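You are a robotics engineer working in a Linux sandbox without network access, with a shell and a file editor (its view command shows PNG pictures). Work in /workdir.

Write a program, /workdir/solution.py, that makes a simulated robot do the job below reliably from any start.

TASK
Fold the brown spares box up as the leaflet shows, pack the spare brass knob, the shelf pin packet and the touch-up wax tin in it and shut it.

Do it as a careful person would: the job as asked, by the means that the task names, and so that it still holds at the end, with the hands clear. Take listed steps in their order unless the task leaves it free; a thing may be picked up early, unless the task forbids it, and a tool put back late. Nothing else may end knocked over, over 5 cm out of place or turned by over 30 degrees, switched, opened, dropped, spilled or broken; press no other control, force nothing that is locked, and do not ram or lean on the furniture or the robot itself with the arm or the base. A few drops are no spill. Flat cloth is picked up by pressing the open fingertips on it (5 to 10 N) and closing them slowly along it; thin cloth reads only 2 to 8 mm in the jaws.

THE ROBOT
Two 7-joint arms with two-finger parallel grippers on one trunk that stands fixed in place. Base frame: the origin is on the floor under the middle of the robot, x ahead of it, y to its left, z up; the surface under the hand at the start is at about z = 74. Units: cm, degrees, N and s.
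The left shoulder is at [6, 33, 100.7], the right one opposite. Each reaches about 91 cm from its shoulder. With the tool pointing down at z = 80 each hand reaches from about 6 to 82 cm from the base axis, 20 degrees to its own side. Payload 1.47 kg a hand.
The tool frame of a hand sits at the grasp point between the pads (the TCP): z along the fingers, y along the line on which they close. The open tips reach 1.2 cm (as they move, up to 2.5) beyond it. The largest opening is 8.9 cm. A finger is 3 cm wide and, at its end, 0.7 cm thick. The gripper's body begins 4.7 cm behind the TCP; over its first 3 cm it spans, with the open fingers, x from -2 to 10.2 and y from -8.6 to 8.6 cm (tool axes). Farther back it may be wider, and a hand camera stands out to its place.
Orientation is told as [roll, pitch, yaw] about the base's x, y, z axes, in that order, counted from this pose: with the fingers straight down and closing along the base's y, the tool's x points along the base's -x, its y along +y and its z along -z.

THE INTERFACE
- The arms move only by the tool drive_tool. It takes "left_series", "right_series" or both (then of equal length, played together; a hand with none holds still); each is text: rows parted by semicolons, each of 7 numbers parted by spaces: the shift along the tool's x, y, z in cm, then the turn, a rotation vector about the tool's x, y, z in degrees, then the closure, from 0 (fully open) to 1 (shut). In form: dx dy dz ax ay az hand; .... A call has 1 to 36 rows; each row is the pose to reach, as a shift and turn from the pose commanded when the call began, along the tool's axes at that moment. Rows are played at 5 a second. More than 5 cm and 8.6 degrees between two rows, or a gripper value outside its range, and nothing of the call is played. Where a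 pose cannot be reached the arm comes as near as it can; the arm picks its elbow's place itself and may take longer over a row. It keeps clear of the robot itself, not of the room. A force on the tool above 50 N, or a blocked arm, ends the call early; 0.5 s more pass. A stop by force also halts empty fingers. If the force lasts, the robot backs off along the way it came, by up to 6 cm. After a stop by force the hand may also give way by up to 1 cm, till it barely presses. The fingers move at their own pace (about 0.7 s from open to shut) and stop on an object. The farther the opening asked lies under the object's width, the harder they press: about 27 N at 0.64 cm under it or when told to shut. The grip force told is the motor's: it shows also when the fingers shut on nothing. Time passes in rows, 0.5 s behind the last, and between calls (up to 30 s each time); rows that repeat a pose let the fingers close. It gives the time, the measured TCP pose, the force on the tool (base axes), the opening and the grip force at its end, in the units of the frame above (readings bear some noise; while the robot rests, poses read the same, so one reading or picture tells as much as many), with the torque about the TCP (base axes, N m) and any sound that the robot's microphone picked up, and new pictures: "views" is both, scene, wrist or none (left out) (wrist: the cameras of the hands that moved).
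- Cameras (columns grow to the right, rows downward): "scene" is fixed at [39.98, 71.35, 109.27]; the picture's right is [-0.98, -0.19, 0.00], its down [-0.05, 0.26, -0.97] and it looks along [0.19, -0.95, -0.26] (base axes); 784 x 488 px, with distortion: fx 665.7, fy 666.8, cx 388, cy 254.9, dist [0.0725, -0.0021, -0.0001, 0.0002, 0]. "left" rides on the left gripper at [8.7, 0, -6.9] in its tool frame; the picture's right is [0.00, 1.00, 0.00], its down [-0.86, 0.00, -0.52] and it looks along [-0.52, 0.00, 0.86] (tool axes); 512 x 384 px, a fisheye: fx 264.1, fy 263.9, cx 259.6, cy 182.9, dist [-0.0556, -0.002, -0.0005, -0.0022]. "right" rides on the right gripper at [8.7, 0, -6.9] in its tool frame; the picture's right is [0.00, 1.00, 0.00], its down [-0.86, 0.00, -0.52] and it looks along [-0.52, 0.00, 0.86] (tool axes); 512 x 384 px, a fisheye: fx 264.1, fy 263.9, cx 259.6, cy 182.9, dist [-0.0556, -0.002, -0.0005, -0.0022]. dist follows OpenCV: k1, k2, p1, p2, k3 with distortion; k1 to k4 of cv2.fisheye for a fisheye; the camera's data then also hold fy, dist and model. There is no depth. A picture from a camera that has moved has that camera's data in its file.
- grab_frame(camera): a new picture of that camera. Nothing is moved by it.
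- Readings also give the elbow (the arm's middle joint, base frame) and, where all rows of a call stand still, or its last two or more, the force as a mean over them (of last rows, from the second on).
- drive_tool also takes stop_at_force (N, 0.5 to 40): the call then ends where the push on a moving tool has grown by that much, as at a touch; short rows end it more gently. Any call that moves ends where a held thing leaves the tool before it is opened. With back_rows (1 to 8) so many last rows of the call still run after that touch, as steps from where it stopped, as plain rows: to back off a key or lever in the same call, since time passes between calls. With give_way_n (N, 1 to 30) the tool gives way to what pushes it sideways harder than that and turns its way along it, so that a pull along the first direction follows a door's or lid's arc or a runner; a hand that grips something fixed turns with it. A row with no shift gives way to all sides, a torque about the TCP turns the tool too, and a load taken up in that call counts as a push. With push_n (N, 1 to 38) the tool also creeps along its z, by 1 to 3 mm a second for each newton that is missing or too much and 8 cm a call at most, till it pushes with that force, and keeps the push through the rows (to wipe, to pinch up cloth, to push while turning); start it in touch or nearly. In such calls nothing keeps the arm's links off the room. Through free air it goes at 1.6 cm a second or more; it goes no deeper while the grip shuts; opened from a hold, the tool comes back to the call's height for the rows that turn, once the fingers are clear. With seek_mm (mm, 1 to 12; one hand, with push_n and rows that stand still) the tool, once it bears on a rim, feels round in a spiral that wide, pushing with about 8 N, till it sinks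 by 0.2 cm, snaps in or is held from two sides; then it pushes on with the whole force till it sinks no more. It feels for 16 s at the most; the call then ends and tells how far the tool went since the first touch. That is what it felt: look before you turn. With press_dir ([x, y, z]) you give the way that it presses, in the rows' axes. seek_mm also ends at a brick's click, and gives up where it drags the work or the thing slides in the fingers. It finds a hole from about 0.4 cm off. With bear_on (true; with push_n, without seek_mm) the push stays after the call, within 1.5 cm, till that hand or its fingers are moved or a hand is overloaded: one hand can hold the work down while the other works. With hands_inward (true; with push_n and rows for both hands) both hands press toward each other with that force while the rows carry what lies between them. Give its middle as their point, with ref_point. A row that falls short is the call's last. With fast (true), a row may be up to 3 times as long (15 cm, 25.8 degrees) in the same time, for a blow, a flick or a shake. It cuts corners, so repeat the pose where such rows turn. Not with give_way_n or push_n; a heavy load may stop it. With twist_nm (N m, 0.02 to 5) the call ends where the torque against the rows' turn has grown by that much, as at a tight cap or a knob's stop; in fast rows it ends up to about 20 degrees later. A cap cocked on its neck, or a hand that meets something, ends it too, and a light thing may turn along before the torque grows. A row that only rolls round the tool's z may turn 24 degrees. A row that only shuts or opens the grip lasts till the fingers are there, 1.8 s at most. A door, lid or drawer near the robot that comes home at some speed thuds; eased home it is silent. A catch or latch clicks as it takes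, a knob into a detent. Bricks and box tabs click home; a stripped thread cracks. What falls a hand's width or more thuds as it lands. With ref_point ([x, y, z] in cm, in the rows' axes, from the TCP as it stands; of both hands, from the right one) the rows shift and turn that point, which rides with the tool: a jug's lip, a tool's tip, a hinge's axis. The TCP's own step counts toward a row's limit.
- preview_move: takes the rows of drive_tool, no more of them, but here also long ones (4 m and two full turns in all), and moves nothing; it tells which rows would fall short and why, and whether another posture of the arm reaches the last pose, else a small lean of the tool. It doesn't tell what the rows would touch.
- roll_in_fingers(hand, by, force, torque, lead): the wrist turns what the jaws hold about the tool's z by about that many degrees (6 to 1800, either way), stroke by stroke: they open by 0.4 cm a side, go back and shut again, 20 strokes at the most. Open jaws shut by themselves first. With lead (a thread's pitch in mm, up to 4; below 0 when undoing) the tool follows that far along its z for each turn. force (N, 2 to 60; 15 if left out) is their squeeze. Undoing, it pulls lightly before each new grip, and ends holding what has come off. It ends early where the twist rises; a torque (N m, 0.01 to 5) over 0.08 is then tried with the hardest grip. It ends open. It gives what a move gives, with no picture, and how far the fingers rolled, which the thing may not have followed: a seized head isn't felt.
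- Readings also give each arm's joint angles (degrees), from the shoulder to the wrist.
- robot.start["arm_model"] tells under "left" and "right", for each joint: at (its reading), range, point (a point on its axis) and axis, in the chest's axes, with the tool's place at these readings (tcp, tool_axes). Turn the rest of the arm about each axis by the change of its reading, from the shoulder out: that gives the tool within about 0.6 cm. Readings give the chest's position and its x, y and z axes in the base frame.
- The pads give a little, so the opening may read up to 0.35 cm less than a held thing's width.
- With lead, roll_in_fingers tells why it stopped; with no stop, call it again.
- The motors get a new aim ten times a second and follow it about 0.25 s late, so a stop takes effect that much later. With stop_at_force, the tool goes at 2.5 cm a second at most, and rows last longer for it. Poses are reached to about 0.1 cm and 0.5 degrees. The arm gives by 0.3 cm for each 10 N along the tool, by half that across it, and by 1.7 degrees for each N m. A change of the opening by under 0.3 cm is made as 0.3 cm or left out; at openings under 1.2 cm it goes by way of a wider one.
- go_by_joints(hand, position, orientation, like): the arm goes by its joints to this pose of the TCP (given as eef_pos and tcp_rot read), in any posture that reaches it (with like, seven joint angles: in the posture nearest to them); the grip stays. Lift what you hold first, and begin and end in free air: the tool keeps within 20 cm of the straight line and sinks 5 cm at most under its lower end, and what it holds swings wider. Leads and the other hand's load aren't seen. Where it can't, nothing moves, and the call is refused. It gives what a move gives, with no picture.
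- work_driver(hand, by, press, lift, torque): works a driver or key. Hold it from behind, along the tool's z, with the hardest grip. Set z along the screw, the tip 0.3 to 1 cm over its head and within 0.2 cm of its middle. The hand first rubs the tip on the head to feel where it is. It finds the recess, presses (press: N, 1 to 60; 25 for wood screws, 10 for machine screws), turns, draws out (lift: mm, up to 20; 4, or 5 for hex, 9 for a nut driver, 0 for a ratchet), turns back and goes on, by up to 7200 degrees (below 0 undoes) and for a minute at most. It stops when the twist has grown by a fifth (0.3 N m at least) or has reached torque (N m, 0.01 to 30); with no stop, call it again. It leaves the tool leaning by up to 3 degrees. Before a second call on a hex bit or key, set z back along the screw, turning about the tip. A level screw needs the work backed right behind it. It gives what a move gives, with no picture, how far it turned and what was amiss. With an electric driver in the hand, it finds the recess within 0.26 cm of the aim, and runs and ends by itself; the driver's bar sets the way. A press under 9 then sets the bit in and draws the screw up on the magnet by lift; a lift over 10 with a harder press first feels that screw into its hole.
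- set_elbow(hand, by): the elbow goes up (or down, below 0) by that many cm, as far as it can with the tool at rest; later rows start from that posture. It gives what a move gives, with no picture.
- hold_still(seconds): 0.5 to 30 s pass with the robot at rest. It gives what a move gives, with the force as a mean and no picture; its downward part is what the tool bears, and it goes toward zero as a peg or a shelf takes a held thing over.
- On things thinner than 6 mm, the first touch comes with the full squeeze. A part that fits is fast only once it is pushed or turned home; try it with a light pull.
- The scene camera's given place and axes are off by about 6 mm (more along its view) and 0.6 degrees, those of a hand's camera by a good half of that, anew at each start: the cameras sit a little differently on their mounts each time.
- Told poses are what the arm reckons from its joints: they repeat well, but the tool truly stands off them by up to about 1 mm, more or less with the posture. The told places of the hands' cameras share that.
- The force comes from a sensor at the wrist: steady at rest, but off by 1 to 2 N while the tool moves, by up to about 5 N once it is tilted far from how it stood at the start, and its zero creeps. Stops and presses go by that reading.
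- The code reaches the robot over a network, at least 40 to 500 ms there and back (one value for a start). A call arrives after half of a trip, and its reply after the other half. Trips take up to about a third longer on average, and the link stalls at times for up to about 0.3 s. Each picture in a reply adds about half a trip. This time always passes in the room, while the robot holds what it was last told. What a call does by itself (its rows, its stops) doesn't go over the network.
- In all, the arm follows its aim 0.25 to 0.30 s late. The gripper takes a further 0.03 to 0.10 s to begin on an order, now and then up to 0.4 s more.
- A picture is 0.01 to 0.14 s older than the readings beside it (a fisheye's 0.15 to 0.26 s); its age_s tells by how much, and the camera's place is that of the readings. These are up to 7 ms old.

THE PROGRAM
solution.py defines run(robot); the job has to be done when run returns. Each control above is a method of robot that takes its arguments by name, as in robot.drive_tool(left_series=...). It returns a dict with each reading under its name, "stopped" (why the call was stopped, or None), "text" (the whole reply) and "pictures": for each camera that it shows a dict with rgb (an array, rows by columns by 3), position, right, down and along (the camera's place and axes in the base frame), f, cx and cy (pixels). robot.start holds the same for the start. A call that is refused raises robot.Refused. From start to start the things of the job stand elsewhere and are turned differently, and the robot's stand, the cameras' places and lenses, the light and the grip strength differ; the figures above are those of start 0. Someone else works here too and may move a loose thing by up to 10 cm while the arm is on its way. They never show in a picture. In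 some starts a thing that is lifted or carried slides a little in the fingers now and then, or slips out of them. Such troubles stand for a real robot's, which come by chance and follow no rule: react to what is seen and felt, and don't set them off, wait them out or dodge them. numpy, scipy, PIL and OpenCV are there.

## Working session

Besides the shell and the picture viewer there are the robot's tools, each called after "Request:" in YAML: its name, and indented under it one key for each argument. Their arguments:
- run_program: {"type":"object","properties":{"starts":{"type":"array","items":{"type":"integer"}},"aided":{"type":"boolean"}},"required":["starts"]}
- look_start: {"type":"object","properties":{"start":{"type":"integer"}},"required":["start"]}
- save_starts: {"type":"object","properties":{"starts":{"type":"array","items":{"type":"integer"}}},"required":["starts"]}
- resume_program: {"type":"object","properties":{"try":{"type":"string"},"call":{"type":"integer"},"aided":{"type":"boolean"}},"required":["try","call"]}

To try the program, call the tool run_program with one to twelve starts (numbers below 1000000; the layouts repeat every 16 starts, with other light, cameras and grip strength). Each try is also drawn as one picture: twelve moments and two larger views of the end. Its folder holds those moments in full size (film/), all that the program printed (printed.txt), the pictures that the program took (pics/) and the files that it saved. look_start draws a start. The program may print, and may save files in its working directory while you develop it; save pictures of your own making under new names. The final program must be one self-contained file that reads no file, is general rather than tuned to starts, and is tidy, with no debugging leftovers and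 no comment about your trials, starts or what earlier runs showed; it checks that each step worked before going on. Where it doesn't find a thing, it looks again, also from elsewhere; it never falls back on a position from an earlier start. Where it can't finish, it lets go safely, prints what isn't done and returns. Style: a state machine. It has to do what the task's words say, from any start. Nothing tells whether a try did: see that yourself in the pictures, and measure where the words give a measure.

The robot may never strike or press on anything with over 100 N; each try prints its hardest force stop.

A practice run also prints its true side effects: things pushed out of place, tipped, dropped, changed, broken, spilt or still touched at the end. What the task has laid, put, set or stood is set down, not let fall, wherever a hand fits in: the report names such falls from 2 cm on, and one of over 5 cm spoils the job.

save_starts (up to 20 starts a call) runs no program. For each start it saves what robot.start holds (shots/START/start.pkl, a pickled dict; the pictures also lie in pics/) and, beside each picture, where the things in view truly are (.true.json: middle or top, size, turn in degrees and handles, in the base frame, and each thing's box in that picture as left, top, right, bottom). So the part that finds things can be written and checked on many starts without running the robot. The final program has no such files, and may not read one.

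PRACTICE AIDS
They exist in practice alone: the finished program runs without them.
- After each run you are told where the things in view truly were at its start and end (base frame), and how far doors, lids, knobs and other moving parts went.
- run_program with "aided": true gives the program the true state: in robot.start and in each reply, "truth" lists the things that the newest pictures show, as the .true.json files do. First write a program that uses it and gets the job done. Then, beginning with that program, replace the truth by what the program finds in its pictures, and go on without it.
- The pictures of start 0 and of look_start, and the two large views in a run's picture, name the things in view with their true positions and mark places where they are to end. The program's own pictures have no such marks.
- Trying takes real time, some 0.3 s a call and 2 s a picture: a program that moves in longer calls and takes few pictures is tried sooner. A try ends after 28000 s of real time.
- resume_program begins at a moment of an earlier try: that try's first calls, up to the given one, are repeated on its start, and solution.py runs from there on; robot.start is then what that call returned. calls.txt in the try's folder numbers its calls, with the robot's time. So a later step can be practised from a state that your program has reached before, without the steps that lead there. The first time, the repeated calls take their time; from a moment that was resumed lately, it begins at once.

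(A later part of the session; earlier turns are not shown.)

```bash
cd /workdir && sed -n 322,378p src/5_job.py; cat dev/dry.py
```

```text
        return 'roll_front'

    def hold_back_ears(self):
        """The right fingers stand on the two back ears, which keeps both side walls upright."""
        R = attitude(90, -18)
        self.let_go()
        self.park('right', R, OPEN)
        self.move('right', self.box.pose([0, 6.9, 11], R, OPEN))
        self.see()
        self.move('right', self.box.pose([0, 6.9, 6.2], R, OPEN))
        self.push('right', -Z, 6, rows=8)
        self.log('ears', self.force('right'), self.tip('right'))
        self.work('right', self.box.pose([0, 6.9, self.tip('right')[2] - 0.55], R, 7.9), step=0.2)
        self.push('right', -Z, 10, rows=8, bear_on=True)
        self.log('ears', self.force('right'), self.tip('right'), truth=1)
        self.grip = ('right', 6.9)

    def roll_front(self):
        """One finger rolls the inner wall over the ears, then the jaws pinch it to the front wall."""
        inner = finger_toward(attitude(180), Y)

        def by_back(y, z, lean, gap):
            return self.box.pose([0, y, z], attitude(180, lean), gap, inner, dy=0.3 * inner)

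        def by_pad(beta, along, lean):
            y, z = front_point(90, beta, along, 68)
            y, z = (y - 0.2, z - 0.15) if beta < 145 else (y, z - 0.3)
            return self.box.pose([0, y, z], attitude(180, lean), 6 if beta < 110 else y - FRONT_HINGE + 0.18, inner)

        self.hold_back_ears()
        self.move('left', by_back(-17.5, 9, 32, 0))
        self.see()
        self.move('left', by_back(-16.5, 5, 32, 0))
        way = [by_back(*front_point(wall, 10, 2.9), 32, 0) for wall in (35, 45, 55, 65)]
        way += [by_back(*front_point(*shape), 32, 6.5) for shape in ((82, 15, 3.5), (88, 30, 3.8))]
        self.work('left', way, step=0.8)
        self.work('left', [by_back(*front_point(wall, beta, 4), lean, 6.5)
                           for wall, beta, lean in ((90, 55, 28), (90, 78, 22), (88, 100, 15))], step=0.4, turn_step=3)
        self.log('roll', self.force('left'), truth=1)
        for station in ((105, 3.9, 12), (120, 3.75, 8), (135, 3.6, 4), (148, 3.45, 0), (160, 3.3, 0),
                        (170, 3.15, 0), (180, 3.0, 0), (186, 2.9, 0)):
            self.work('left', by_pad(*station), step=0.3, turn_step=3)
            self.log('roll', station[0], self.force('left'), self.tip('left', inner), self.arms.measured('left').gap)
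        self.log('rolled', truth=1)
        if self.arms.measured('left').gap > 1.3:
            raise Setback('the inner wall did not come flat to the front wall')
        self.work('left', self.arms.shifted('left', 0 * Z, 3))
        self.arms.rise('left', 9)
        self.fold.update({'front wall': 90 - self.fold['front wall']})
        self.fold['wall top'], self.fold['inner wall'] = 71, 107
        return 'lock_front'

    def lock_front(self):
        """Presses on the wall top till the inner wall's two tabs click into their slots."""
        self.arms.rise('right', 11)
        self.grip = None
        self.move('right', self.box.pose([0, 8, 13], attitude(90, -20), OPEN))
import sys,pickle,numpy as np
src=''.join(open('/workdir/src/'+f).read() for f in ('1_head.py','2_arms.py','3_box.py'))
exec(src)
STATE=['']
def spheres(p,R,gap):
    L=[(0,s*(gap/2+0.4),z,r) for s in(-1,1) for z,r in((0,1.4),(-2.5,1.7))]+[(0,s*(gap/2*0.6+3.6),-5.5,2.1) for s in(-1,1)]+[(0,s*2,-9,4.2) for s in (-1,1)]+[(0,0,z,4.8) for z in(-13,-17,-21,-25)]+[(8.7,0,-7.5,2.4),(6,0,-11,2),(9.5,0,-10.5,2)]
    L=np.array(L,float); return p+L[:,:3]@R.T,L[:,3]
class Fake:
    Refused=RuntimeError
    def __init__(s):
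        s.P={'left':Pose(np.array([43,17,100.]),TOOL_DOWN,OPEN),'right':Pose(np.array([43,-17,100.]),TOOL_DOWN,OPEN)}; s.stat={}; s.start=s.rep(); s.calls=0; s.rows=0
    def rep(s,text=''):
        r={'stopped':None,'text':text}
        for h,(p,R,g) in s.P.items():
            f=np.zeros(3)
            if STATE[0]=='start_sides' and p[2]<81 and abs(JOB[0].box.from_base(p)[0])<14.6: f=JOB[0].box.axes@X*(26 if h=='left' else -26)
            if STATE[0]=='pack' and g<4.6: g+=0.7
            r.update({h+'_eef_pos':p,h+'_tcp_rot':Rotation.from_matrix(R@TOOL_DOWN).as_euler('xyz',degrees=True),h+'_finger_gap':g,h+'_ft_force':f,h+'_gripper_force':20})
        return r
    def check(s):
        st=s.stat.setdefault(STATE[0],dict(clear=99,lo=[99,99],hi=[0,0],low=99))
        (a,ra),(b,rb)=[spheres(*s.P[h]) for h in HANDS]
        D=(np.linalg.norm(a[:,None]-b[None],axis=-1)-ra[:,None]-rb[None]); d=D.min()
        if d<st['clear']: st['clear']=d; st['at']=s.calls; i,k=np.unravel_index(D.argmin(),D.shape); st['pair']=(int(i),int(k),JOB[0].box.from_base(a[i]).round().tolist(),JOB[0].box.from_base(b[k]).round().tolist()) if JOB[0].box else None
        st['low']=min(st['low'],(a[4:,2]-ra[4:]).min()-74,(b[4:,2]-rb[4:]).min()-74)
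        for i,h in enumerate(HANDS):
            w=wrist_reach(h,*s.P[h][:2]); st['lo'][i]=min(st['lo'][i],w); st['hi'][i]=max(st['hi'][i],w)
    def drive_tool(s,left_series=None,right_series=None,**kw):
        s.calls+=1; P0=dict(s.P); S={h:np.array([r.split() for r in t.split(';')],float) for h,t in(('left',left_series),('right',right_series)) if t}
        for i in range(len(next(iter(S.values())))):
            s.rows+=1
            for h,rows in S.items():
                r=rows[i]; p=P0[h].p+P0[h].R@r[:3]; R=P0[h].R@Rotation.from_rotvec(r[3:6],degrees=True).as_matrix()
                assert np.linalg.norm(p-s.P[h].p)<5 and angle_between(R,s.P[h].R)<8.6,(STATE,h,angle_between(R,s.P[h].R))
                s.P[h]=Pose(p,R,np.interp(r[6],[0,.25,.5,.75,.9,1],[OPEN,6.69,4.4,2.21,.8,0]))
            s.check()
        return s.rep('click, click' if STATE[0]=='lock_front' else '')
    def go_by_joints(s,**k): return s.rep()
    def hold_still(s,**k): return s.rep()
class Eyes:
    def __init__(s,r): s.last_seen={n:(np.array([55+7*i,20,75.]),100.) for i,n in enumerate(SPARES)}
    def find_blank(s): return Frame(*START)
    def plan_slide(s,b): return Frame(*GOAL),{'left':(10.4,EAR_END),'right':(4,FLAP_EDGE)}
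    def fit_box(s,h,box,f,p): return box
    def view(s,h): pass
    def calibrate(s,v,b): return b
    def clear_heading(s,n): return 0.
    def find_spare(s,n):
        if JOB[0].box.from_base(JOB[0].arms.tip('left'))[1]>-6: s.last_seen[n]=(JOB[0].box.to_base([0,0,1]),0.)
        return s.last_seen[n]
exec(open('/workdir/src/5_job.py').read()); Job.log=lambda *a,**k:None
JOB=[None]
def dry(start,goal,verbose=True):
    global START,GOAL; START,GOAL=start,goal; STATE[0]=''
    r=Fake(); j=JOB[0]=Job(r); st='survey'
    while st: STATE[0]=st; st=getattr(j,st)()
    if verbose:
        for k,v in r.stat.items(): print('%-16s clear %.1f (call %d) low %.1f reach L %.0f-%.0f R %.0f-%.0f'%(k,v['clear'],v['at'],v['low'],v['lo'][0],v['hi'][0],v['lo'][1],v['hi'][1]),v['pair'] if v['clear']<5 else '')
        print(r.calls,'calls',r.rows,'rows')
    return r.stat
if __name__=='__main__':
    dry((60,-10,170),(50,-12,184))
    for g in ((47,-8,184),(47,-18,184),(47,-8,192),(54,-20,184),(58,-6,184),(58,-6,178),(53,-20,180)):
        S=dry(g,g,False); S.pop('pack'); print(g,[(f,i,k,round(float(S[k][f][i]),1)) for f,fn in(('lo',min),('hi',max)) for i in(0,1) for k in [fn(S,key=lambda k:S[k][f][i])]])
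```

```bash
cd /workdir && cat runs/039_start1/log.txt | cut -c1-220
```

```text
== survey call 0 t <function Spy.__getattr__.<locals>.g at 0x7f0543ae5580> 15:56:37
   q left [  37  -21  -21  128   -8   72 -157] [  42  -21  -17  128   -6   72 -156]
   q right [  41  -33  -50  118  -25   72 -156] [  84  -22  -21  128   -8   80 -139]
== slide_blank call 6 t 0 15:56:47
  see  box=(45.5 -24.7 197.9) 
slide -0.20 0.11 0.09 (-0.09 -3.54 4.00) (0.03 3.04 -0.60) 
slide -0.31 0.11 0.09 (1.35 0.52 3.90) (0.25 1.58 4.90) 
carried (0.30 1.47 2.90) (-0.48 1.68 5.10) 
  see  box=(47.1 -21.1 189.2) 
   q left [ 39   4  11 105  -9  34  35] [ 51  32  16 122  -2  60  86]
   q right [  2  -1 -39 114  -1  31 -60] [ 16  28 -29 133  23  58 -30]
== calibrate call 20 t 0 15:57:50
   q left [ -17   -8   15   44  -31   34 -123] [ 41  62  68 135  31  81  64]
   q right [ -49  -11  -39  100    0   47 -175] [ 37  27  46 136  28  65  -8]
== start_sides call 34 t 47.6 15:58:45
  see  box=(47.1 -21.1 189.2) 
level 0.21 0.22 
steer 0 (4.42 0.40 2.10) (-4.65 0.05 -0.10) (14.60 0.02 0.20) (-14.29 0.03 0.25) 
steer 0 (11.00 -0.87 4.10) (-11.89 0.41 -0.30) (14.74 0.06 0.21) (-14.13 0.16 0.47) 
steer 0 (16.96 0.29 3.00) (-18.38 0.35 0.00) (14.90 0.09 0.22) (-13.94 0.18 0.44) 
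steer 0 (23.07 -1.41 5.40) (-25.02 0.61 1.00) (14.97 0.12 0.23) (-13.87 0.11 0.50) 
steer 4 (24.26 0.32 0.00) (-24.79 0.78 0.50) (15.12 -0.09 0.24) (-13.74 0.10 0.58) 
steer 8 (24.89 -0.80 1.00) (-24.94 1.11 1.30) (15.04 -0.02 0.88) (-13.67 -0.01 0.91) 
steer 13 (25.55 -0.50 1.80) (-24.89 0.80 2.20) (14.95 0.02 1.36) (-13.56 -0.02 1.44) 
steer 18 (25.37 -1.58 4.40) (-24.15 0.98 3.50) (14.77 0.03 1.87) (-13.47 -0.02 1.78) 
steer 24 (25.09 -3.97 8.30) (-23.23 0.43 6.10) (14.53 0.08 2.38) (-13.24 -0.04 2.32) 
steer 31 (23.76 -5.27 12.80) (-20.92 0.96 8.30) (14.08 0.09 3.11) (-12.98 -0.03 2.82) 
steer 38 (22.11 -6.12 17.80) (-20.14 1.34 11.40) (13.53 0.10 3.73) (-12.57 -0.04 3.32) 
  see FS=19 NS=24 box=(47.5 -21.1 188.4) 
   q left [ -28   -4   28  113  -40    9 -104] [ 33  42  72 133  29  35 -81]
   q right [ -71   31   56   96  -31   42 -175] [ -39   59   68  110   -9   65 -146]
== fold_sides call 56 t 74.2 16:01:01
  see FS=19 NS=24 box=(47.5 -21.1 188.5) 
side (3.93 -2.81 8.70) (5.34 -2.89 2.85) FS=19 NBE=-14 NFE=-13 NS=143 box=(47.6 -21.1 188.5)
  see FS=19 NS=81 box=(47.6 -21.1 188.5) 
side (-3.39 -1.01 8.40) (-5.52 -2.95 2.76) FBE=-13 FFE=-12 FS=142 NS=81 box=(47.5 -21.1 188.8)
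  see FS=81 NS=81 box=(47.5 -21.1 188.6) 
   q left [ -28   -4   28   81  -22   17 -103] [ 29  56  72 133  28  40 -12]
   q right [ -87   29   61  128  -17   37 -158] [ -70   39   83  132   -6   55 -157]
== fold_front_ears call 84 t 0 16:06:00
  see FS=81 NS=81 box=(47.5 -21.1 188.6) 
ear (0.66 -0.30 -0.10) FS=81 NFE=148 NS=90 box=(47.5 -21.1 188.7)
  see FS=81 NFE=86 NS=82 box=(47.5 -21.1 188.6) 
ear (0.06 0.40 1.30) FFE=147 FS=87 NFE=86 NS=82 box=(47.5 -21.1 188.7)
  see FFE=86 FS=81 NFE=86 NS=82 box=(47.5 -21.1 188.6) 
   q left [ -9  -1  29  93 -16   8 -45] [ 25  47  46 137  34  38  16]
   q right [ -71   39   62  132  -17   37 -158] [ -71   39   62  132  -17   38 -158]
== fold_back_ears call 106 t 164.4 16:09:00
  see FFE=86 FS=81 NFE=86 NS=82 box=(47.3 -21.2 188.2) 
ear (-0.37 0.26 0.40) FFE=86 FS=81 NBE=152 NFE=86 NS=89 box=(47.3 -21.2 188.2)
  see FFE=86 FS=81 NBE=89 NFE=86 NS=82 box=(47.3 -21.2 188.3) 
ear (0.07 -0.21 -0.10) FBE=150 FFE=86 FS=88 NBE=89 NFE=86 NS=82 box=(47.3 -21.2 188.3)
  see FBE=88 FFE=86 FS=82 NBE=88 NFE=86 NS=82 box=(47.3 -21.2 188.2) 
   q left [ -9  -1  31 118  -1   8  16] [ 14  37  43 133  34  35  46]
   q right [-136   13   47   99  -17   30 -166] [-45  46 116 156  11  71 -31]
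== raise_front call 135 t 219.8 16:12:57
  see FBE=88 FFE=86 FS=82 NBE=88 NFE=86 NS=82 box=(47.2 -20.9 188.6) 
edge (0.94 -7.12 5.10) (0.03 -17.20 -0.00) 
edge (-0.43 -7.52 -0.20) (0.00 -17.09 0.90) 
edge (-0.23 -2.19 -0.90) (0.07 -16.33 2.46) 
  see FBE=88 FFE=86 FS=81 FW=52 IW=2 NBE=88 NFE=86 NS=81 WT=16 box=(47.3 -21.0 188.5) 
   q left [-68  -2  35 115 -30  -8 -36] [  9  47 102 139  35  52  45]
   q right [-71   1  50 112   5  29 -31] [-48  25  62 137  26  68 -13]
== roll_front call 160 t 269.7 16:17:59
  see FBE=88 FFE=86 FS=81 FW=52 NBE=88 NFE=86 NS=81 WT=16 box=(47.0 -21.0 188.7) 
ears (0.20 -0.03 3.80) (-0.09 6.95 4.94) 
ears (0.23 0.17 7.10) (-0.06 6.95 4.14) FBE=88 FFE=89 FS=92 FW=52 NBE=90 NFE=89 NS=92 WT=16 box=(47.0 -21.0 188.7)
  see FBE=90 FFE=89 FS=92 FW=52 NBE=93 NFE=89 NS=92 WT=16 box=(47.0 -21.0 188.7) 
roll (0.83 -0.53 4.70) FBE=97 FFE=90 FS=92 FW=90 IW=22 NBE=97 NFE=90 NS=92 WT=70 box=(47.0 -21.1 188.8)
roll 105 (0.54 0.22 4.70) (-0.06 -2.76 4.52) 6.09 
roll 120 (0.35 -0.36 3.00) (-0.11 -3.37 3.47) 3.99 
   >> 181 drive_tool ['stopped in row 2 (left hand): the held thing left the tool; the commanded pose is now the measured one']
roll 135 (-1.52 1.95 2.20) (-0.11 -4.09 2.71) 3.33 
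roll 148 (-1.61 2.07 3.90) (-0.04 -4.52 2.29) 2.85 
   >> 184 drive_tool ['stopped in row 2 (left hand): the held thing left the tool; the commanded pose is now the measured one']
roll 160 (0.72 -1.22 -0.30) (0.06 -5.28 1.78) 2.19 
roll 170 (0.13 2.21 -0.40) (-0.01 -5.48 1.85) 2.07 
roll 180 (-0.17 2.86 0.50) (-0.02 -5.79 1.94) 1.95 
roll 186 (0.33 2.17 0.50) (-0.01 -6.01 2.03) 1.92 
rolled FBE=92 FFE=90 FS=92 FW=89 IW=75 NBE=92 NFE=90 NS=92 WT=88 box=(46.9 -20.4 188.4)
FAILED the inner wall did not come flat to the front wall
```

```bash
cd /workdir && cat runs/039_start13/log.txt | cut -c1-200 | sed -n '/raise_front/,$p'; echo -------; cat runs/039_start5/log.txt | cut -c1-200 | sed -n '/raise_front/,$p'; echo; for s in 0 4 5 13; do echo == $s; sed -n '/slide_blank/,/calibrate/p' runs/039_start$s/log.txt | cut -c1-160; done
```

```text
== raise_front call 137 t 245.5 16:15:16
  see FBE=89 FFE=86 FS=82 NBE=89 NFE=86 NS=82 box=(46.8 -7.4 188.1) 
edge (-0.21 -5.02 4.00) (0.01 -17.25 0.01) 
edge (-0.60 -8.50 -0.30) (0.03 -17.14 0.90) 
edge (-0.93 -1.58 -1.90) (0.08 -16.38 2.35) 
  see FBE=89 FFE=86 FS=81 FW=52 IW=2 NBE=89 NFE=86 NS=82 WT=16 box=(46.8 -7.5 188.3) 
   q left [ -42  -20   10  133   -8   12 -130] [ 17  25  65 144  76  56  10]
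   q right [-53   4  45 124   5  22 -27] [-26  28  63 134  22  61   4]
== roll_front call 162 t 295.2 16:19:26
  see FBE=89 FFE=86 FS=81 FW=52 NBE=89 NFE=86 NS=82 WT=16 box=(46.6 -7.6 188.3) 
ears (-0.07 0.21 3.50) (-0.06 6.91 4.97) 
ears (0.04 0.30 6.80) (-0.14 6.96 3.97) FBE=90 FFE=89 FS=92 FW=52 NBE=92 NFE=89 NS=92 WT=16 box=(46.6 -7.6 188.0)
  see FBE=92 FFE=89 FS=92 FW=52 NBE=93 NFE=89 NS=92 WT=16 box=(46.6 -7.6 188.1) 
roll (2.39 -0.95 4.70) FBE=96 FFE=90 FS=92 FW=90 IW=24 NBE=97 NFE=90 NS=92 WT=69 box=(46.6 -7.6 188.1)
roll 105 (2.01 -0.08 5.60) (-0.06 -2.86 4.48) 6.08 
roll 120 (1.63 -0.63 4.30) (-0.09 -3.39 3.52) 4.00 
roll 135 (2.25 -0.52 5.30) (-0.13 -4.14 2.85) 3.12 
roll 148 (1.44 0.20 5.30) (-0.11 -4.49 2.33) 2.80 
roll 160 (2.82 -2.22 6.90) (-0.11 -5.32 2.12) 2.00 
roll 170 (1.26 2.45 2.30) (-0.08 -5.50 1.95) 1.95 
roll 180 (1.36 2.43 2.80) (-0.03 -5.79 1.97) 1.85 
roll 186 (1.58 2.60 2.30) (-0.01 -5.94 2.03) 1.80 
rolled FBE=93 FFE=90 FS=92 FW=89 IW=79 NBE=94 NFE=90 NS=92 WT=86 box=(46.5 -7.2 188.3)
FAILED the inner wall did not come flat to the front wall
-------
== raise_front call 157 t 265.6 16:17:22
  see FBE=88 FFE=86 FS=82 NBE=89 NFE=85 NS=82 box=(48.8 -5.5 188.8) 
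edge (2.01 -6.59 2.40) (-0.01 -17.24 -0.00) 
edge (0.23 -7.63 -0.20) (-0.03 -17.17 1.00) 
edge (1.52 -9.75 1.40) (-0.15 -16.78 2.22) 
  see FBE=88 FFE=86 FS=82 IW=31 NBE=89 NFE=85 NS=82 WT=2 box=(48.9 -5.7 188.5) 
FAILED the front wall stands at 0 degrees
   q left [-92 -11  30 130 -20   3 -83] [ -4  47 114 147  41  48  10]
   q right [-34   8  30 119  13  24 -24] [-14  28  43 129  20  61   0]
== raise_front call 185 t 0 16:20:35
  see FBE=88 FFE=86 FS=82 IW=31 NBE=89 NFE=85 NS=82 WT=2 box=(48.9 -5.7 188.6) 
edge (-0.93 -2.79 0.60) (-0.17 -16.23 0.14) 
edge (-0.35 -1.67 0.30) (-0.05 -15.06 1.04) 
edge (-0.07 -3.12 -0.50) (-0.15 -13.67 2.34) 
  see FBE=88 FFE=86 FS=82 FW=42 IW=40 NBE=89 NFE=85 NS=81 WT=5 box=(48.9 -5.7 188.6) 
   q left [-98   8  48 130 -36   5 -61] [-22  54 110 145   8  46  16]
   q right [-14  28  37 129  13  24  -1] [-14  28  37 129  13  24  -1]
== roll_front call 203 t 353.0 16:22:44
  see FBE=88 FFE=86 FS=82 FW=42 IW=40 NBE=89 NFE=85 NS=81 WT=5 box=(48.6 -5.8 188.5) 
ears (0.18 -0.13 3.60) (-0.12 7.01 4.99) 
ears (0.16 0.38 6.60) (-0.09 6.87 4.10) FBE=90 FFE=88 FS=92 FW=42 IW=40 NBE=93 NFE=88 NS=92 WT=5 box=(48.6 -5.8 188.5)
  see FBE=92 FFE=88 FS=92 FW=42 IW=40 NBE=96 NFE=88 NS=92 WT=5 box=(48.6 -5.8 188.6) 
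roll (-1.24 -0.82 0.30) FBE=97 FFE=89 FS=92 FW=61 IW=40 NBE=100 NFE=89 NS=92 WT=5 box=(48.6 -5.9 188.7)
roll 105 (-0.66 -1.01 -0.20) (-0.12 -2.95 4.24) 6.00 
roll 120 (0.13 -1.84 0.70) (-0.05 -3.39 3.43) 4.00 
roll 135 (-1.25 -0.92 -0.30) (-0.12 -4.15 2.71) 3.28 
roll 148 (-0.48 -1.14 2.50) (-0.13 -4.56 2.28) 2.76 
roll 160 (0.72 -3.24 9.00) (-0.17 -5.08 2.44) 2.32 
roll 170 (2.37 -2.38 12.30) (-0.23 -5.37 2.57) 2.04 
roll 180 (-0.08 0.82 9.10) (-0.24 -5.42 2.62) 2.00 
roll 186 (-0.18 3.47 7.70) (-0.21 -5.55 2.62) 1.96 
rolled FBE=107 FFE=89 FS=92 FW=80 IW=30 NBE=108 NFE=89 NS=92 WT=6 box=(48.7 -6.6 188.7)
FAILED the inner wall did not come flat to the front wall

== 0
== slide_blank call 6 t 0 15:57:18
  see  box=(60.2 -16.4 159.4) 
slide -0.20 0.16 0.09 (-0.12 -1.11 3.00) (0.46 2.20 2.90) 
slide -0.39 0.16 0.09 (-1.47 -0.75 3.00) (2.12 -0.75 4.60) 
slide -0.59 0.16 0.09 (-0.63 0.35 0.50) (2.36 -0.59 5.00) 
carried (-0.20 0.11 0.30) (2.18 -0.40 4.30) 
  see  box=(58.5 -16.6 170.6) 
FAILED the blank did not follow the hands
   q left [ 44   6 -25  79   2  36   5] [ 65  39 -13 120  15  69  46]
   q right [ -6 -13 -16 116  -4  27 -25] [  8  19  -8 141   7  66   8]
== slide_blank call 28 t 0 15:58:45
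  see  box=(58.5 -16.6 170.6) 
slide -0.20 0.13 0.08 (-0.04 -2.24 2.80) (0.46 1.50 2.90) 
slide -0.38 0.13 0.08 (-1.32 -1.48 3.90) (1.53 -0.51 3.50) 
carried (-0.01 -0.30 -0.20) (1.10 0.05 3.50) 
  see  box=(55.9 -16.7 176.8) 
FAILED the blank did not follow the hands
== 4
== slide_blank call 6 t 0 15:57:20
  see  box=(59.5 -12.4 215.7) 
slide -0.20 0.03 0.13 (-0.03 -2.44 3.70) (0.48 1.01 2.70) 
slide -0.39 0.03 0.13 (-0.51 1.18 2.40) (-1.27 -0.69 4.70) 
slide -0.59 0.03 0.13 (-1.16 0.32 3.30) (-0.96 -1.46 5.40) 
slide -0.79 0.03 0.13 (-1.34 0.90 3.20) (0.91 -0.51 0.00) 
carried (0.10 -0.01 -0.50) (0.68 -0.25 0.50) 
  see  box=(55.6 -13.9 204.8) 
FAILED the blank did not follow the hands
   q left [ 32   4  -1 104  -4  34  24] [ 48  32   8 122   1  67  83]
   q right [ 10  -8 -70  50  -8  36 -55] [ 54  62 -32 131  37  83 -17]
== slide_blank call 29 t 0 15:59:12
  see  box=(55.6 -13.9 204.8) 
slide -0.20 0.03 0.12 (-0.45 -1.22 2.90) (0.16 2.02 3.00) 
slide -0.39 0.03 0.12 (-0.55 1.55 2.20) (-1.52 0.18 3.40) 
slide -0.59 0.03 0.12 (-0.59 1.14 2.40) (-1.82 0.57 4.50) 
carried (-1.36 0.61 2.50) (0.64 0.45 -0.10) 
  see  box=(53.1 -15.1 193.6) 
FAILED the blank did not follow the hands
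== 5
== slide_blank call 6 t 0 15:56:50
  see  box=(53.1 1.3 208.8) 
slide -0.20 0.11 0.11 (0.61 -2.84 5.30) (-0.10 3.14 -0.40) 
slide -0.33 0.11 0.11 (0.59 -2.74 5.90) (-0.26 -0.11 0.00) 
slide -0.53 0.11 0.11 (0.61 -2.16 6.00) (-0.06 -0.19 -0.40) 
slide -0.73 0.11 0.11 (1.23 -2.16 6.30) (-0.40 -0.54 -0.10) 
carried (1.39 -1.51 4.90) (0.06 -0.51 -0.30) 
  see  box=(52.4 -2.5 194.5) 
FAILED the blank did not follow the hands
   q left [  8 -14   9 125 -11  26  14] [ 24  16  21 145   4  65  72]
   q right [ 27 -10 -44  91  -8  30 -38] [ 44  41 -25 136  23  66  -4]
== slide_blank call 29 t 0 15:58:41
  see  box=(52.4 -2.5 194.5) 
slide -0.20 0.11 0.11 (0.35 -2.26 3.60) (-0.35 1.43 2.70) 
slide -0.38 0.11 0.11 (-1.16 -0.18 4.20) (-2.21 -0.89 4.50) 
carried (-1.78 -0.46 4.90) (-2.40 -0.57 5.20) 
  see  box=(48.4 -5.8 189.5) 
   q left [ 15 -14  19 134 -10  26  46] [ 20  13  23 145   6  55  59]
   q right [ 32 -11 -47 114 -10  28 -33] [ 43  29 -32 141  26  58  -6]
== calibrate call 42 t 0 15:59:44
== 13
== slide_blank call 6 t 0 15:57:02
  see  box=(54.3 -2.6 160.0) 
slide -0.20 0.08 0.10 (0.94 -5.19 0.60) (0.24 3.71 4.90) 
slide -0.25 0.08 0.10 (-0.01 -1.75 -0.10) (1.33 1.33 5.30) 
slide -0.45 0.08 0.10 (0.04 -1.30 0.00) (1.88 0.30 5.30) 
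slide -0.65 0.08 0.10 (0.38 -1.31 0.10) (2.72 1.35 6.90) 
carried (0.22 -2.05 0.40) (1.64 0.88 5.30) 
  see  box=(47.1 -7.7 188.4) 
   q left [ 30 -13  -8 120  -2  26  -1] [ 52  21  -6 146   6  56  52]
   q right [ -6 -22  -3 133  -1  22 -13] [ 10  12   3 156   1  59  27]
== calibrate call 22 t 0 15:58:39
```

```bash
cd /workdir && cat dev/steps.py; ls runs | tail -30; cat runs/028_start8/printed.txt | cut -c1-220 | tail -50
```

```text
def fold_side(b, h, sx, R, y, a0=25, top=132):
    f = fing(R, [sx, 0, 0]); zl = 1.5 * abs(R[2, 0])
    def P(a):
        if a < 85: x = 8.15 + 4.82 * cosd(a) + 0.15 * sind(a); z = max(0.6, 4.82 * sind(a) - 1.4)
        else: r = 3.8; x = 8.15 + r * cosd(a) + 0.15 * sind(a); z = 0.15 + r * sind(a) - 0.15 * cosd(a)
        return b.pose([sx * x, y, z + zl], R, OPEN, f)
    b.go(**{h: b.pose([sx * 13.6, y, 7], R, OPEN, f)}, free=True)
    b.go(**{h: b.pose([sx * 13.6, y, 0.6 + zl], R, OPEN, f)}, step=2)
    b.go(**{h: [P(a) for a in np.linspace(a0, top, 14)]}, step=1.0)
    print('side', sx, f1(b.F(h)), look(b, 'RS', 'LS'))
    push(b, h, [-sx * 0.35, 0, -0.94], 10, rows=25); print(f1(b.F(h)), f2(b.tip(h, f)), look(b, 'RS', 'LS', 'RFE', 'LFE', 'RBE', 'LBE'))
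    b.go(**{h: [P(a) for a in np.linspace(top, 65, 6)] + [b.pose([sx * 11, y, 7], R, OPEN, f)]}, step=1.5, free=True)
def fold_ear(b, h, sx, sy, R, top=150):
    f = fing(R, [-sx, 0, 0]); r = 4.0 if sy < 0 else 3.7; z = 2.0
    def P(a):
        x = 8.2 - r * sind(a) + 0.15 * cosd(a) + 1.2 * np.clip((90 - a) / 30, 0, 1); y = 6.82 + r * cosd(a) + 0.15 * sind(a) + 1.5
        g = min(OPEN, np.interp(a, [0, 105, 120, 180], [20, 10.5, 8.4, 8.4]) - x)
        if a < 105: g = min(OPEN, np.interp(a, [60, 105], [14, 10.5]) - x)
        return b.pose([sx * x, sy * y, z], R, g, f)
    b.go(**{h: b.pose([sx * 12.0, sy * (8.32 + r), 7.5], R, OPEN, f)}, free=True)
    b.go(**{h: b.pose([sx * 12.0, sy * (8.32 + r), z], R, OPEN, f)}, step=2)
    nm = ('R' if sx > 0 else 'L') + ('B' if sy > 0 else 'F') + 'E'; sd = nm[0] + 'S'
    b.go(**{h: [P(a) for a in [*np.linspace(0, 105, 9), *np.linspace(108, top, 9)]]}, step=1.0)
    print(nm, f1(b.F(h)), b.last[h + '_finger_gap'], b.last[h + '_gripper_force'], look(b, nm, sd)); b.wait(5)
    y = sy * (6.82 + r * cosd(top) + 1.6)
    b.go(**{h: [b.pose([sx * 8.2, y, z], R, 7.5, -f), b.pose([sx * 8.2, y, 4.0], R, 7.5, -f), b.pose([sx * 9.6, y, 7.5], R, OPEN, -f)]}, step=1.0)
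    print(nm, look(b, nm, sd))
FR = ('FW', 'WT', 'IW', 'RS', 'LS', 'RFE', 'LFE')
def lift_front(b):
    h = 'left'; L = 10.23
    def P(y, z, lean=0): return b.pose([0, y, z], ori(90, lean), 0, xo=1.5)
    st = lambda *a: print(*a, f1(b.F(h)), f2(b.tip(h, xo=1.5)), look(b, *FR, cams=('scene', 'right')))
    b.go(left=P(-18.2, 8), free=True); b.go(left=P(-18.2, 0.6), free=True); b.go(left=[P(-18.2, -0.05), P(-17.25, -0.05)], step=0.3); st('at')
    push(b, h, [0, 1, 0], 6); st('pushed')
    for z0, z1, l0, l1 in ((0, 1.0, 0, 10), (1.0, 2.1, 10, 35)):
        base = b.cmd[h][0] - P(-7.17 - np.sqrt(L * L - z0 * z0), z0, l0)[0]; base[2] = 0
        way = [P(-7.17 - np.sqrt(L * L - z * z), z, l) for z, l in zip(np.linspace(z0, z1, 7)[1:], np.linspace(l0, l1, 7)[1:])]
        push(b, h, [0, 1, 0], 6, [(p + base, R, g) for p, R, g in way]); st(z1)
    def A(a):
        r = np.interp(a, [12, 15, 25, 45, 70, 90], [10.0, 9.0, 8.3, 8.2, 8.4, 8.6])
        return P(-7.17 - r * cosd(a) - 0.15 * sind(a), 0.15 + r * sind(a), np.interp(a, [12, 15], [40, 48]))
    for a0, a1 in ((12, 16), (16, 45), (45, 88)):
        b.go(left=[A(a) for a in np.linspace(a0, a1, 6)[1:]], step=0.7, astep=4); st(a1)
    b.go(left=[P(*chain(94, be, 3.7), 42) for be in (10, 22, 34, 45)], step=0.6); st('over')
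    b.wait(5)
    b.go(left=[P(*chain(94, 15, 3.7), 42), A(80), A(65), P(-16, 8, 35)], step=1.5, free=True); st('rest')
def chain(f, beta, rho, wt=None):
    wt = min(90, beta * 0.65) if wt is None else wt; y, z = -7.17, 0.15
    for l, a in ((4.81, f), (0.67, f + wt), (rho, f + beta)): y -= l * cosd(a); z += l * sind(a)
    return y - 0.15 * sind(f + beta), z - 0.15 * cosd(f + beta)
def hold_ears(b):
    h = 'right'; R = ori(90, -18)
    rise(b, h, 9); b.go(right=b.pose([0, 6.9, 9], R, OPEN), free=True); b.go(right=b.pose([0, 6.9, 6.2], R, OPEN), free=True)
    push(b, h, [0, 0, -1], 6, rows=8); print(f1(b.F(h)), f2(b.tip(h)), look(b, 'RBE', 'LBE', *FR))
    t = b.tip(h) - [0, 0, 0.55]
    b.go(right=b.pose([0, 6.9, t[2]], R, 7.9), step=0.2)
    push(b, h, [0, 0, -1], 10, rows=8, bear_on=True); print(f1(b.F(h)), f2(b.tip(h)), look(b, 'RBE', 'LBE', *FR))
def roll_front(b):
    h = 'left'
    def P(y, z, lean, gap):
        R = ori(0, lean); f = fing(R, [0, 1, 0]); return b.pose([0, y, z], R, gap, f, yo=0.3 * f)
    st = lambda *a: print(*a, f1(b.F(h)), f2(b.tip(h, fing(ori(0), [0, 1, 0]))), b.last['left_finger_gap'], b.last['left_gripper_force'], look(b, *FR, cams=('scene', 'right')))
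    b.go(left=P(-17.5, 9, 32, 0), free=True); b.go(left=P(-16.5, 5, 32, 0), free=True)
    b.go(left=[P(*chain(f, 10, 2.9), 32, 0) for f in (35, 45, 55, 65)] + [P(*chain(82, 15, 3.5), 32, 6.5), P(*chain(88, 30, 3.8), 32, 6.5)], step=0.8); st('open')
    for f, beta, lean in ((90, 55, 28), (90, 78, 22), (88, 100, 15)):
        b.go(left=P(*chain(f, beta, 4.0), lean, 6.5), step=0.4, astep=3); st(f, beta)
    for beta, lean in ((120, 8), (140, 4), (155, 0)):
        y, z = chain(90, beta, 4.0); y += 0.2; b.go(left=P(y, z, lean, y - 0.3 + 7.35), step=0.3, astep=3); st(beta)
EX = np.array([1., 0, 0])
def lidframe(bw, l):
    f = bw + l
    return np.array([0, 7.16 + 4.8 * cosd(bw), 0.15 + 4.8 * sind(bw)]), np.array([0, cosd(f), sind(f)]), np.array([0, -sind(f), cosd(f)])
def axes(x, z): return np.column_stack([x, np.cross(z, x), z])
BK = ('BW', 'L', 'LF', 'RLW', 'LLW')
def hold_tray(b):
    h = 'left'; R = ori(90, 20)
    b.go(left=b.pose([0, -2.5, 12], R, 7), free=True); b.go(left=b.pose([0, -2.5, 1.3], R, 7), step=2); hold(b, h, 25)
def lift_back(b):
    h = 'right'; L = 21.95
    def P(y, z, lean=0): return b.pose([0, y, z], ori(-90, -lean), 0, xo=1.5)
    st = lambda *a: print(*a, f1(b.F(h)), f2(b.tip(h, xo=1.5)), look(b, *BK))
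    b.go(right=P(30.2, 10), free=True); b.go(right=P(30.2, 0.6), free=True); b.go(right=[P(30.2, -0.05), P(29.2, -0.05)], step=0.3)
    push(b, h, [0, -1, 0], 5); st('pushed')
    for z0, z1, l0, l1 in ((0, 1.0, 0, 10), (1.0, 2.1, 10, 35)):
        base = b.cmd[h][0] - P(7.16 + np.sqrt(L * L - z0 * z0), z0, l0)[0]; base[2] = 0
        way = [P(7.16 + np.sqrt(L * L - z * z), z, l) for z, l in zip(np.linspace(z0, z1, 7)[1:], np.linspace(l0, l1, 7)[1:])]
        push(b, h, [0, -1, 0], 5, [(p + base, R, g) for p, R, g in way]); st(z1)
    def A(a):
        r = np.interp(a, [6, 8, 13, 30, 60], [21.7, 20.7, 19.5, 17.5, 16])
        return P(7.16 + r * cosd(a) + 0.15 * sind(a), 0.15 + r * sind(a), np.interp(a, [6, 8], [40, 48]))
    for a0, a1 in ((6, 8), (8, 30), (30, 70), (70, 98)):
        b.go(right=[A(a) for a in np.linspace(a0, a1, 8)[1:]], step=1.2, astep=4); st(a1)
    b.wait(5)
    b.go(right=[A(a) for a in np.linspace(98, 50, 8)], step=2); st('rest')
    b.go(right=[P(25, 13, 48), P(27, 24, 40)], free=True)
def twist_wing(b, sx, bw=57, top=105, lean=17):
    h = 'right'; o, u, n = lidframe(bw, 3)
    def P(a, gap, back=0, lam=lean):
        w = cosd(a) * sx * EX + sind(a) * n; z = -(cosd(lam) * u + sind(lam) * w); R = axes(sx * (sind(lam) * u - cosd(lam) * w), z)
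        p, R, _ = b.pose(o + sx * 7.67 * EX + (9.4 + back) * u + 2.4 * w, R, 0)
        return p, R, gap
    st = lambda *a: print(*a, f1(b.F(h)), b.last['right_finger_gap'], b.last['right_gripper_force'], look(b, *BK))
    b.go(right=[P(0, OPEN, 9, 0), P(0, OPEN, 3)], free=True); b.go(right=P(0, OPEN), free=True); st('around'); print(b.last['right_joint angles'])
    b.go(right=[P(0, g) for g in (7, 5, 3, 1.5, 0, 0)] + [P(a, 0) for a in np.linspace(0, top, 22)[1:]]); st(top)
    print(b.last['right_joint angles'])
    b.go(right=[P(a, 0) for a in np.linspace(top, 55, 8)[1:]] + [P(55, 3)] * 2 + [P(55, 3, 4), P(40, 3, 10, 0)], free=True); st('rest')
def twist_flap(b, top=98):
    h = 'right'
    def P(bw, a, gap, back=0):
        o, u, n = lidframe(bw, 3); w = cosd(a) * u + sind(a) * n
        p, R, _ = b.pose(o + 13.29 * u + (1.0 + back) * w, axes(-EX, -w), 0)
        return p, R, gap
    st = lambda *a: print(*a, f1(b.F(h)), b.last['right_finger_gap'], b.last['right_gripper_force'], look(b, *BK))
    b.go(right=P(55, 0, OPEN, 5), free=True); b.go(right=P(48, 0, OPEN), free=True); st('around')
    b.go(right=[P(48, 0, g) for g in (7, 5, 3, 1.5, 0, 0)]); st('grip')
    for a0, a1 in ((0, 30), (30, 70), (70, top)):
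        b.go(right=[P(48 - a * 0.1, a, 0) for a in np.linspace(a0, a1, 8)[1:]]); st(a1)
    print(b.last['right_joint angles'])
    b.go(right=[P(48, a, 0) for a in np.linspace(top, 55, 8)[1:]] + [P(48, 55, 3)] * 2 + [P(48, 55, 3, 7)], free=True); st('rest')
def lid_hand(b, bw, l, s, lam, gap=OPEN, off=0, depth=2.5, xo=-1.5):
    """right hand: near finger's tip on the lid's back, far finger beside the far wing"""
    o, u, n = lidframe(bw, l); mu = np.degrees(np.arcsin(depth / (gap + 0.2)))
    R = axes(np.array([0, cosd(lam), -sind(lam)]), cosd(mu) * np.array([0, -sind(lam), -cosd(lam)]) + sind(mu) * EX); f = fing(R, EX)
    return b.pose(o + s * u - (0.15 + off) * n - 2.2 * EX, R, gap, f, xo=xo, yo=0.2 * f)
def wing_hand(b, al, x, s=8.5, d=2.0):
    o, u, n = lidframe(90, 90 - al)
    return b.pose(o + s * u + d * n + x * EX, ori(0, 25, 12), 0, xo=-1.5)
def close_wings(b):
    st = lambda *a: print(*a, f1(b.F('left')), f1(b.F('right')), b.last['right_gripper_force'], look(b, *BK, 'RBE', 'LBE'))
    rise(b, 'left', 12, 0); R = ori(0, 28); f = fing(R, [0, 1, 0])
    b.go(left=[b.pose([-2, -10, 12], R, 0), b.pose([-2, -8.5, 4.5], R, 0, yo=0.53 * f)], free=True); b.go(left=b.pose([-2, -7.4, 4.5], R, 0, yo=0.53 * f), step=0.4)
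    b.go(right=[lid_hand(b, 55, 0, 24, 35, off=3), lid_hand(b, 42, 0, 18, 50, off=3), lid_hand(b, 42, 0, 11.8, 50, off=2)], free=True); st('behind'); print(b.last['right_joint angles'])
    b.go(right=[lid_hand(b, 45 + 45 * t, 11 * t, 11.8 - 0.9 * t, 50) for t in np.linspace(0, 1, 8)], step=1.2); st('upright')
    b.go(right=[lid_hand(b, 90, l, s, min(50, 90 - l)) for l, s in zip(np.linspace(11, 44, 8), np.linspace(10.9, 10, 8))], step=0.8); st('over')
    b.go(left=b.pose([-2, -9.5, 4.5], R, 0), step=0.5); st('let go')
    b.go(left=[b.pose([10, -12, 8], R, 0), wing_hand(b, 46, 12)], free=True); st('beside')
    b.go(left=[wing_hand(b, 46, x) for x in np.linspace(11, 7.55, 8)], right=[lid_hand(b, 90, 44, 10, 46, g) for g in np.linspace(OPEN, 5.7, 8)]); st('tucked')
    for a0, a1 in ((46, 36), (36, 25)):
        A = np.linspace(a0, a1, 7)[1:]
        b.go(left=[wing_hand(b, a, 7.55) for a in A], right=[lid_hand(b, 90, 90 - a, 10, a, 5.7) for a in A]); st(a1)
    b.go(left=wing_hand(b, 25, 11), right=lid_hand(b, 90, 65, 10, 25), step=1); st('released')
def tuck_flap(b, al=30):
    st = lambda *a: print(*a, f1(b.F('left')), f1(b.F('right')), b.last['left_gripper_force'], look(b, *BK, 'FW', 'RS', 'LS'))
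    R = ori(-90, -28); P = lambda y, z: b.pose([0, y, z], R, 7, xo=1.5)
    b.go(right=[shift(b, 'right', [0, 3, 5]), P(11, 12), P(9.5, 4.2)], free=True); b.go(right=P(7.2, 4.2), step=0.4); st('backed')
    def V(al, lf, off=0, lift=0):
        o, u, n = lidframe(90, 90 - al); w = cosd(lf) * u + sind(lf) * n; m = cosd(lf) * n - sind(lf) * u
        p1 = o + 10.3 * u - (0.15 + lift) * n; p2 = o + 13.29 * u + 2.4 * w - 0.15 * m
        c = p1 - p2; g = np.linalg.norm(c); z = np.cross(c / g, EX); R = axes(EX, z)
        return b.pose(p2 - off * z + 0.15 * z, R, g - 0.2, fing(R, -c), yo=0.1 * fing(R, -c))
    b.go(left=[shift(b, 'left', [0, -3, 8]), V(al, 45, 4, 1.5)], free=True); b.go(left=V(al, 45, 0.5, 1.5), free=True); st('over')
    b.go(left=[V(al - 4 * t, 45 + 62 * t, 0, 1.5 * (1 - t)) for t in np.linspace(0, 1, 12)], step=0.6); st('folded')
    b.go(left=[V(a, 107) for a in np.linspace(al - 4, 13, 10)], step=0.6); st('in')
    b.go(left=[V(13, 85), V(13, 85, 4)], step=1); st('free')
    R = ori(90, 0)
    b.go(left=b.pose([0, -5.8, 10.5], R, 0), free=True); b.go(left=b.pose([0, -5.8, 5.4], R, 0), step=0.6); st('down')
    push(b, 'left', [0, 0, -1], 15, rows=8); st('pressed', f2(b.tip('left')))
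    b.go(left=shift(b, 'left', [0, 0, 3]), step=1); st('left off')
    b.go(right=P(9.5, 4.2), step=0.5); st('right off')
016_start8
017_start8
018_start8
019_start8
020_start8
021_start8
022_start8
023_start8
024_start8
025_start8
026_start8
027_start8
028_start8
029_start8
030_start8
031_start8
032_start8
033_start8
034_start8
035_start8
036_start8
037_start14
038_start14
038_start4
039_start0
039_start1
039_start13
039_start4
039_start5
039_start9
BW=0 FW=90 IW=22 L=0 LBE=93 LFE=90 LLW=0 LS=92 RBE=95 RFE=90 RS=92 WT=70 box=[47.7, -14.6, 74.1] 168.0 0
start (0.6 -0.1 5.1) (-0.02 -2.85 5.05) 6.54 1.8 FW=90 IW=22 RS=92 WT=70 box=[47.7, -14.6, 74.1] 168.0 0 ['taken']
105 (-0.9 0.5 5.8) (-0.01 -2.86 4.38) 6.19 1.6 FW=90 IW=31 RS=92 WT=73 box=[47.7, -14.6, 74.1] 168.0 0 []
120 (-0.1 0.1 3.7) (0.07 -3.48 3.15) 3.95 0.7 FW=90 IW=39 RS=92 WT=85 box=[47.7, -14.6, 74.1] 168.0 0 []
135 (0.1 0.3 3.9) (0.07 -4.11 2.50) 3.25 2.8 FW=89 IW=42 RS=92 WT=94 box=[47.7, -14.6, 74.1] 168.0 0 []
148 (1.0 -0.6 5.9) (0.03 -4.62 2.03) 2.76 2.3 FW=89 IW=50 RS=92 WT=98 box=[47.7, -14.6, 74.1] 168.0 0 []
160 (2.8 -0.3 5.5) (0.03 -5.24 1.78) 2.13 24.8 FW=89 IW=62 RS=92 WT=95 box=[47.7, -14.6, 74.1] 168.0 0 []
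170 (-0.2 3.1 2.4) (0.08 -5.60 1.58) 2.03 14.8 FW=89 IW=77 RS=91 WT=87 box=[47.7, -14.3, 74.1] 168.0 0 []
180 (0.6 2.0 2.5) (0.11 -6.21 1.59) 1.5 16.4 FW=89 IW=95 RS=91 WT=76 box=[47.6, -14.2, 74.1] 168.0 0 []
186 (0.8 -2.0 0.3) (0.06 -6.78 1.60) 0.94 12.5 FW=90 IW=110 RS=91 WT=70 box=[47.7, -14.2, 74.2] 168.0 0 []
```

```bash
cd /workdir && ls runs/028_start8 runs/039_start1 | head -60; cat runs/027_start8/printed.txt | cut -c1-200 | tail -15;  cat runs/029_start8/printed.txt | cut -c1-200 | tail -15; cat runs/030_start8/printed.txt | cut -c1-200 | tail -15; cat runs/028_start8/calls.txt | tail -30 | cut -c1-200
```

```text
runs/028_start8:
calls.txt
film
film.png
pics
printed.txt
solution.py

runs/039_start1:
calls.txt
film
film.png
log.txt
pics
printed.txt
see.json
see001.npz
see002.npz
see003.npz
see004.npz
see005.npz
see006.npz
see007.npz
see008.npz
see009.npz
see010.npz
see011.npz
see012.npz
see013.npz
see014.npz
see015.npz
see016.npz
see017.npz
see018.npz
see019.npz
see020.npz
see021.npz
see022.npz
see023.npz
see024.npz
solution.py
BW=0 FW=90 IW=58 L=0 LBE=94 LFE=90 LLW=0 LS=92 RBE=95 RFE=90 RS=92 WT=96 box=[47.7, -14.6, 74.1] 168.0 0
start (0.3 -0.6 4.7) (-0.07 -7.31 1.62) 2.55 2.2 FW=90 IW=58 LFE=90 LS=92 RFE=90 RS=92 WT=96 box=[47.6, -14.6, 74.1] 168.0 0 ['taken']
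2.0 (-1.2 1.4 4.1) (-0.06 -7.35 1.52) 2.27 7.5 FW=90 IW=62 LFE=90 LS=92 RFE=90 RS=92 WT=97 box=[47.6, -14.6, 74.1] 168.0 0 []
1.6 (-1.6 2.4 4.0) (-0.02 -7.38 1.51) 2.17 15.5 FW=89 IW=67 LFE=90 LS=92 RFE=90 RS=92 WT=94 box=[47.6, -14.6, 74.1] 168.0 0 []
1.25 (-2.0 3.2 3.3) (-0.03 -7.38 1.51) 1.96 22.2 FW=89 IW=77 LFE=90 LS=92 RFE=90 RS=92 WT=87 box=[47.6, -14.5, 74.1] 168.0 0 []
0.9 (-1.7 3.6 4.2) (0.01 -7.55 1.50) 1.93 21.5 FW=89 IW=79 LFE=90 LS=92 RFE=90 RS=92 WT=86 box=[47.6, -14.4, 74.1] 168.0 0 []
0.0 (1.0 3.2 5.8) (0.09 -7.86 1.52) 1.89 19.6 FW=89 IW=81 LFE=90 LS=92 RFE=90 RS=92 WT=84 box=[47.6, -14.1, 74.1] 168.0 0 []
open (0.9 0.1 1.6) (0.06 -7.95 1.28) 3.01 1.0 FW=88 IW=67 LFE=90 LS=92 RFE=90 RS=92 WT=85 box=[47.6, -14.0, 74.1] 168.0 0 []
OFF right [-0.21  0.13 -1.1 ] (0.1 -0.9 -0.2)
BW=0 FW=53 IW=43 L=0 LBE=84 LFE=85 LS=81 RBE=84 RFE=87 RS=82 WT=54 box=[47.6, -12.9, 74.2] 168.0 0
BW=0 FW=90 IW=110 L=0 LBE=94 LF=0 LLW=0 LS=92 RBE=93 RLW=0 RS=91 WT=70 box=[47.7, -14.2, 74.2] 168.0 0
start (0.8 -2.1 0.1) (-0.04 -7.33 1.62) 0.94 12.8 FW=90 IW=110 RS=91 WT=70 box=[47.7, -14.2, 74.2] 168.0 0 ['taken']
0 (1.4 -2.2 3.4) (-0.04 -7.30 1.62) 0.94 12.2 FW=90 IW=110 RS=91 WT=70 box=[47.7, -14.2, 74.1] 168.0 0 []
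1 (3.7 -4.3 9.1) (-0.04 -7.28 1.62) 0.94 12.4 FW=90 IW=110 RS=91 WT=70 box=[47.7, -14.2, 74.1] 168.0 0 []
2 (5.4 -5.9 14.0) (-0.07 -7.21 1.59) 0.94 12.6 FW=90 IW=110 RS=91 WT=71 box=[47.7, -14.3, 74.1] 168.0 0 []
open (0.1 -0.1 0.2) (-0.05 -8.29 1.62) 3.08 0.0 FW=90 IW=108 RS=91 WT=71 box=[47.7, -14.3, 74.1] 168.0 0 []
BW=0 FW=90 IW=107 L=0 LBE=88 LFE=90 LS=92 RBE=89 RFE=90 RS=90 WT=71 box=[47.4, -14.2, 74.2] 167.0 0
BW=0 FW=90 IW=107 L=0 LBE=88 LFE=90 LS=92 RBE=89 RFE=90 RS=90 WT=71 box=[47.4, -14.2, 74.2] 167.0 0
start (0.0 0.0 0.0) (-0.07 -6.73 5.57) FW=90 IW=107 RS=90 WT=71 box=[47.4, -14.2, 74.2] 167.0 0 []
[]
5 (1.6 -1.4 5.1) (-0.11 -6.70 5.26) FW=90 IW=107 RS=90 WT=72 box=[47.5, -14.2, 74.1] 167.0 0 []
[]
10 (1.6 -2.6 8.9) (-0.11 -6.69 5.24) FW=90 IW=106 RS=90 WT=72 box=[47.5, -14.2, 74.1] 167.0 0 []
  >> ['heard: click, click']
['heard: click, click']
20 (5.2 -3.4 19.6) (-0.12 -6.55 5.10) FW=91 IW=93 RS=89 WT=86 box=[47.5, -14.2, 74.1] 167.0 0 ['heard: click, click']
[]
30 (9.2 -7.0 28.7) (-0.13 -6.54 5.05) FW=91 IW=89 RS=89 WT=90 box=[47.5, -14.3, 74.1] 167.0 0 []
OFF left [-0.18  0.37 -0.76] (-0.1 0.2 0.1)
BW=0 FW=89 IW=89 L=0 LBE=88 LFE=90 LS=89 RBE=89 RFE=90 RS=89 WT=90 box=[47.4, -14.2, 74.2] 168.0 0
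145 237.2 s drive_tool
146 237.3 s grab_frame
147 237.4 s grab_frame
148 237.5 s grab_frame
149 237.7 s grab_frame
150 237.8 s grab_frame
151 238.8 s drive_tool
152 238.9 s grab_frame
153 239.1 s grab_frame
154 240.3 s drive_tool
155 240.4 s grab_frame
156 240.5 s grab_frame
157 241.6 s drive_tool
158 241.7 s grab_frame
159 241.8 s grab_frame
160 243.0 s drive_tool
161 243.1 s grab_frame
162 243.2 s grab_frame
163 244.2 s drive_tool
164 244.3 s grab_frame
165 244.4 s grab_frame
166 245.3 s drive_tool
167 245.4 s grab_frame
168 245.5 s grab_frame
169 246.9 s drive_tool
170 247.0 s grab_frame
171 247.1 s grab_frame
172 248.5 s drive_tool
173 248.6 s grab_frame
174 248.7 s grab_frame
```

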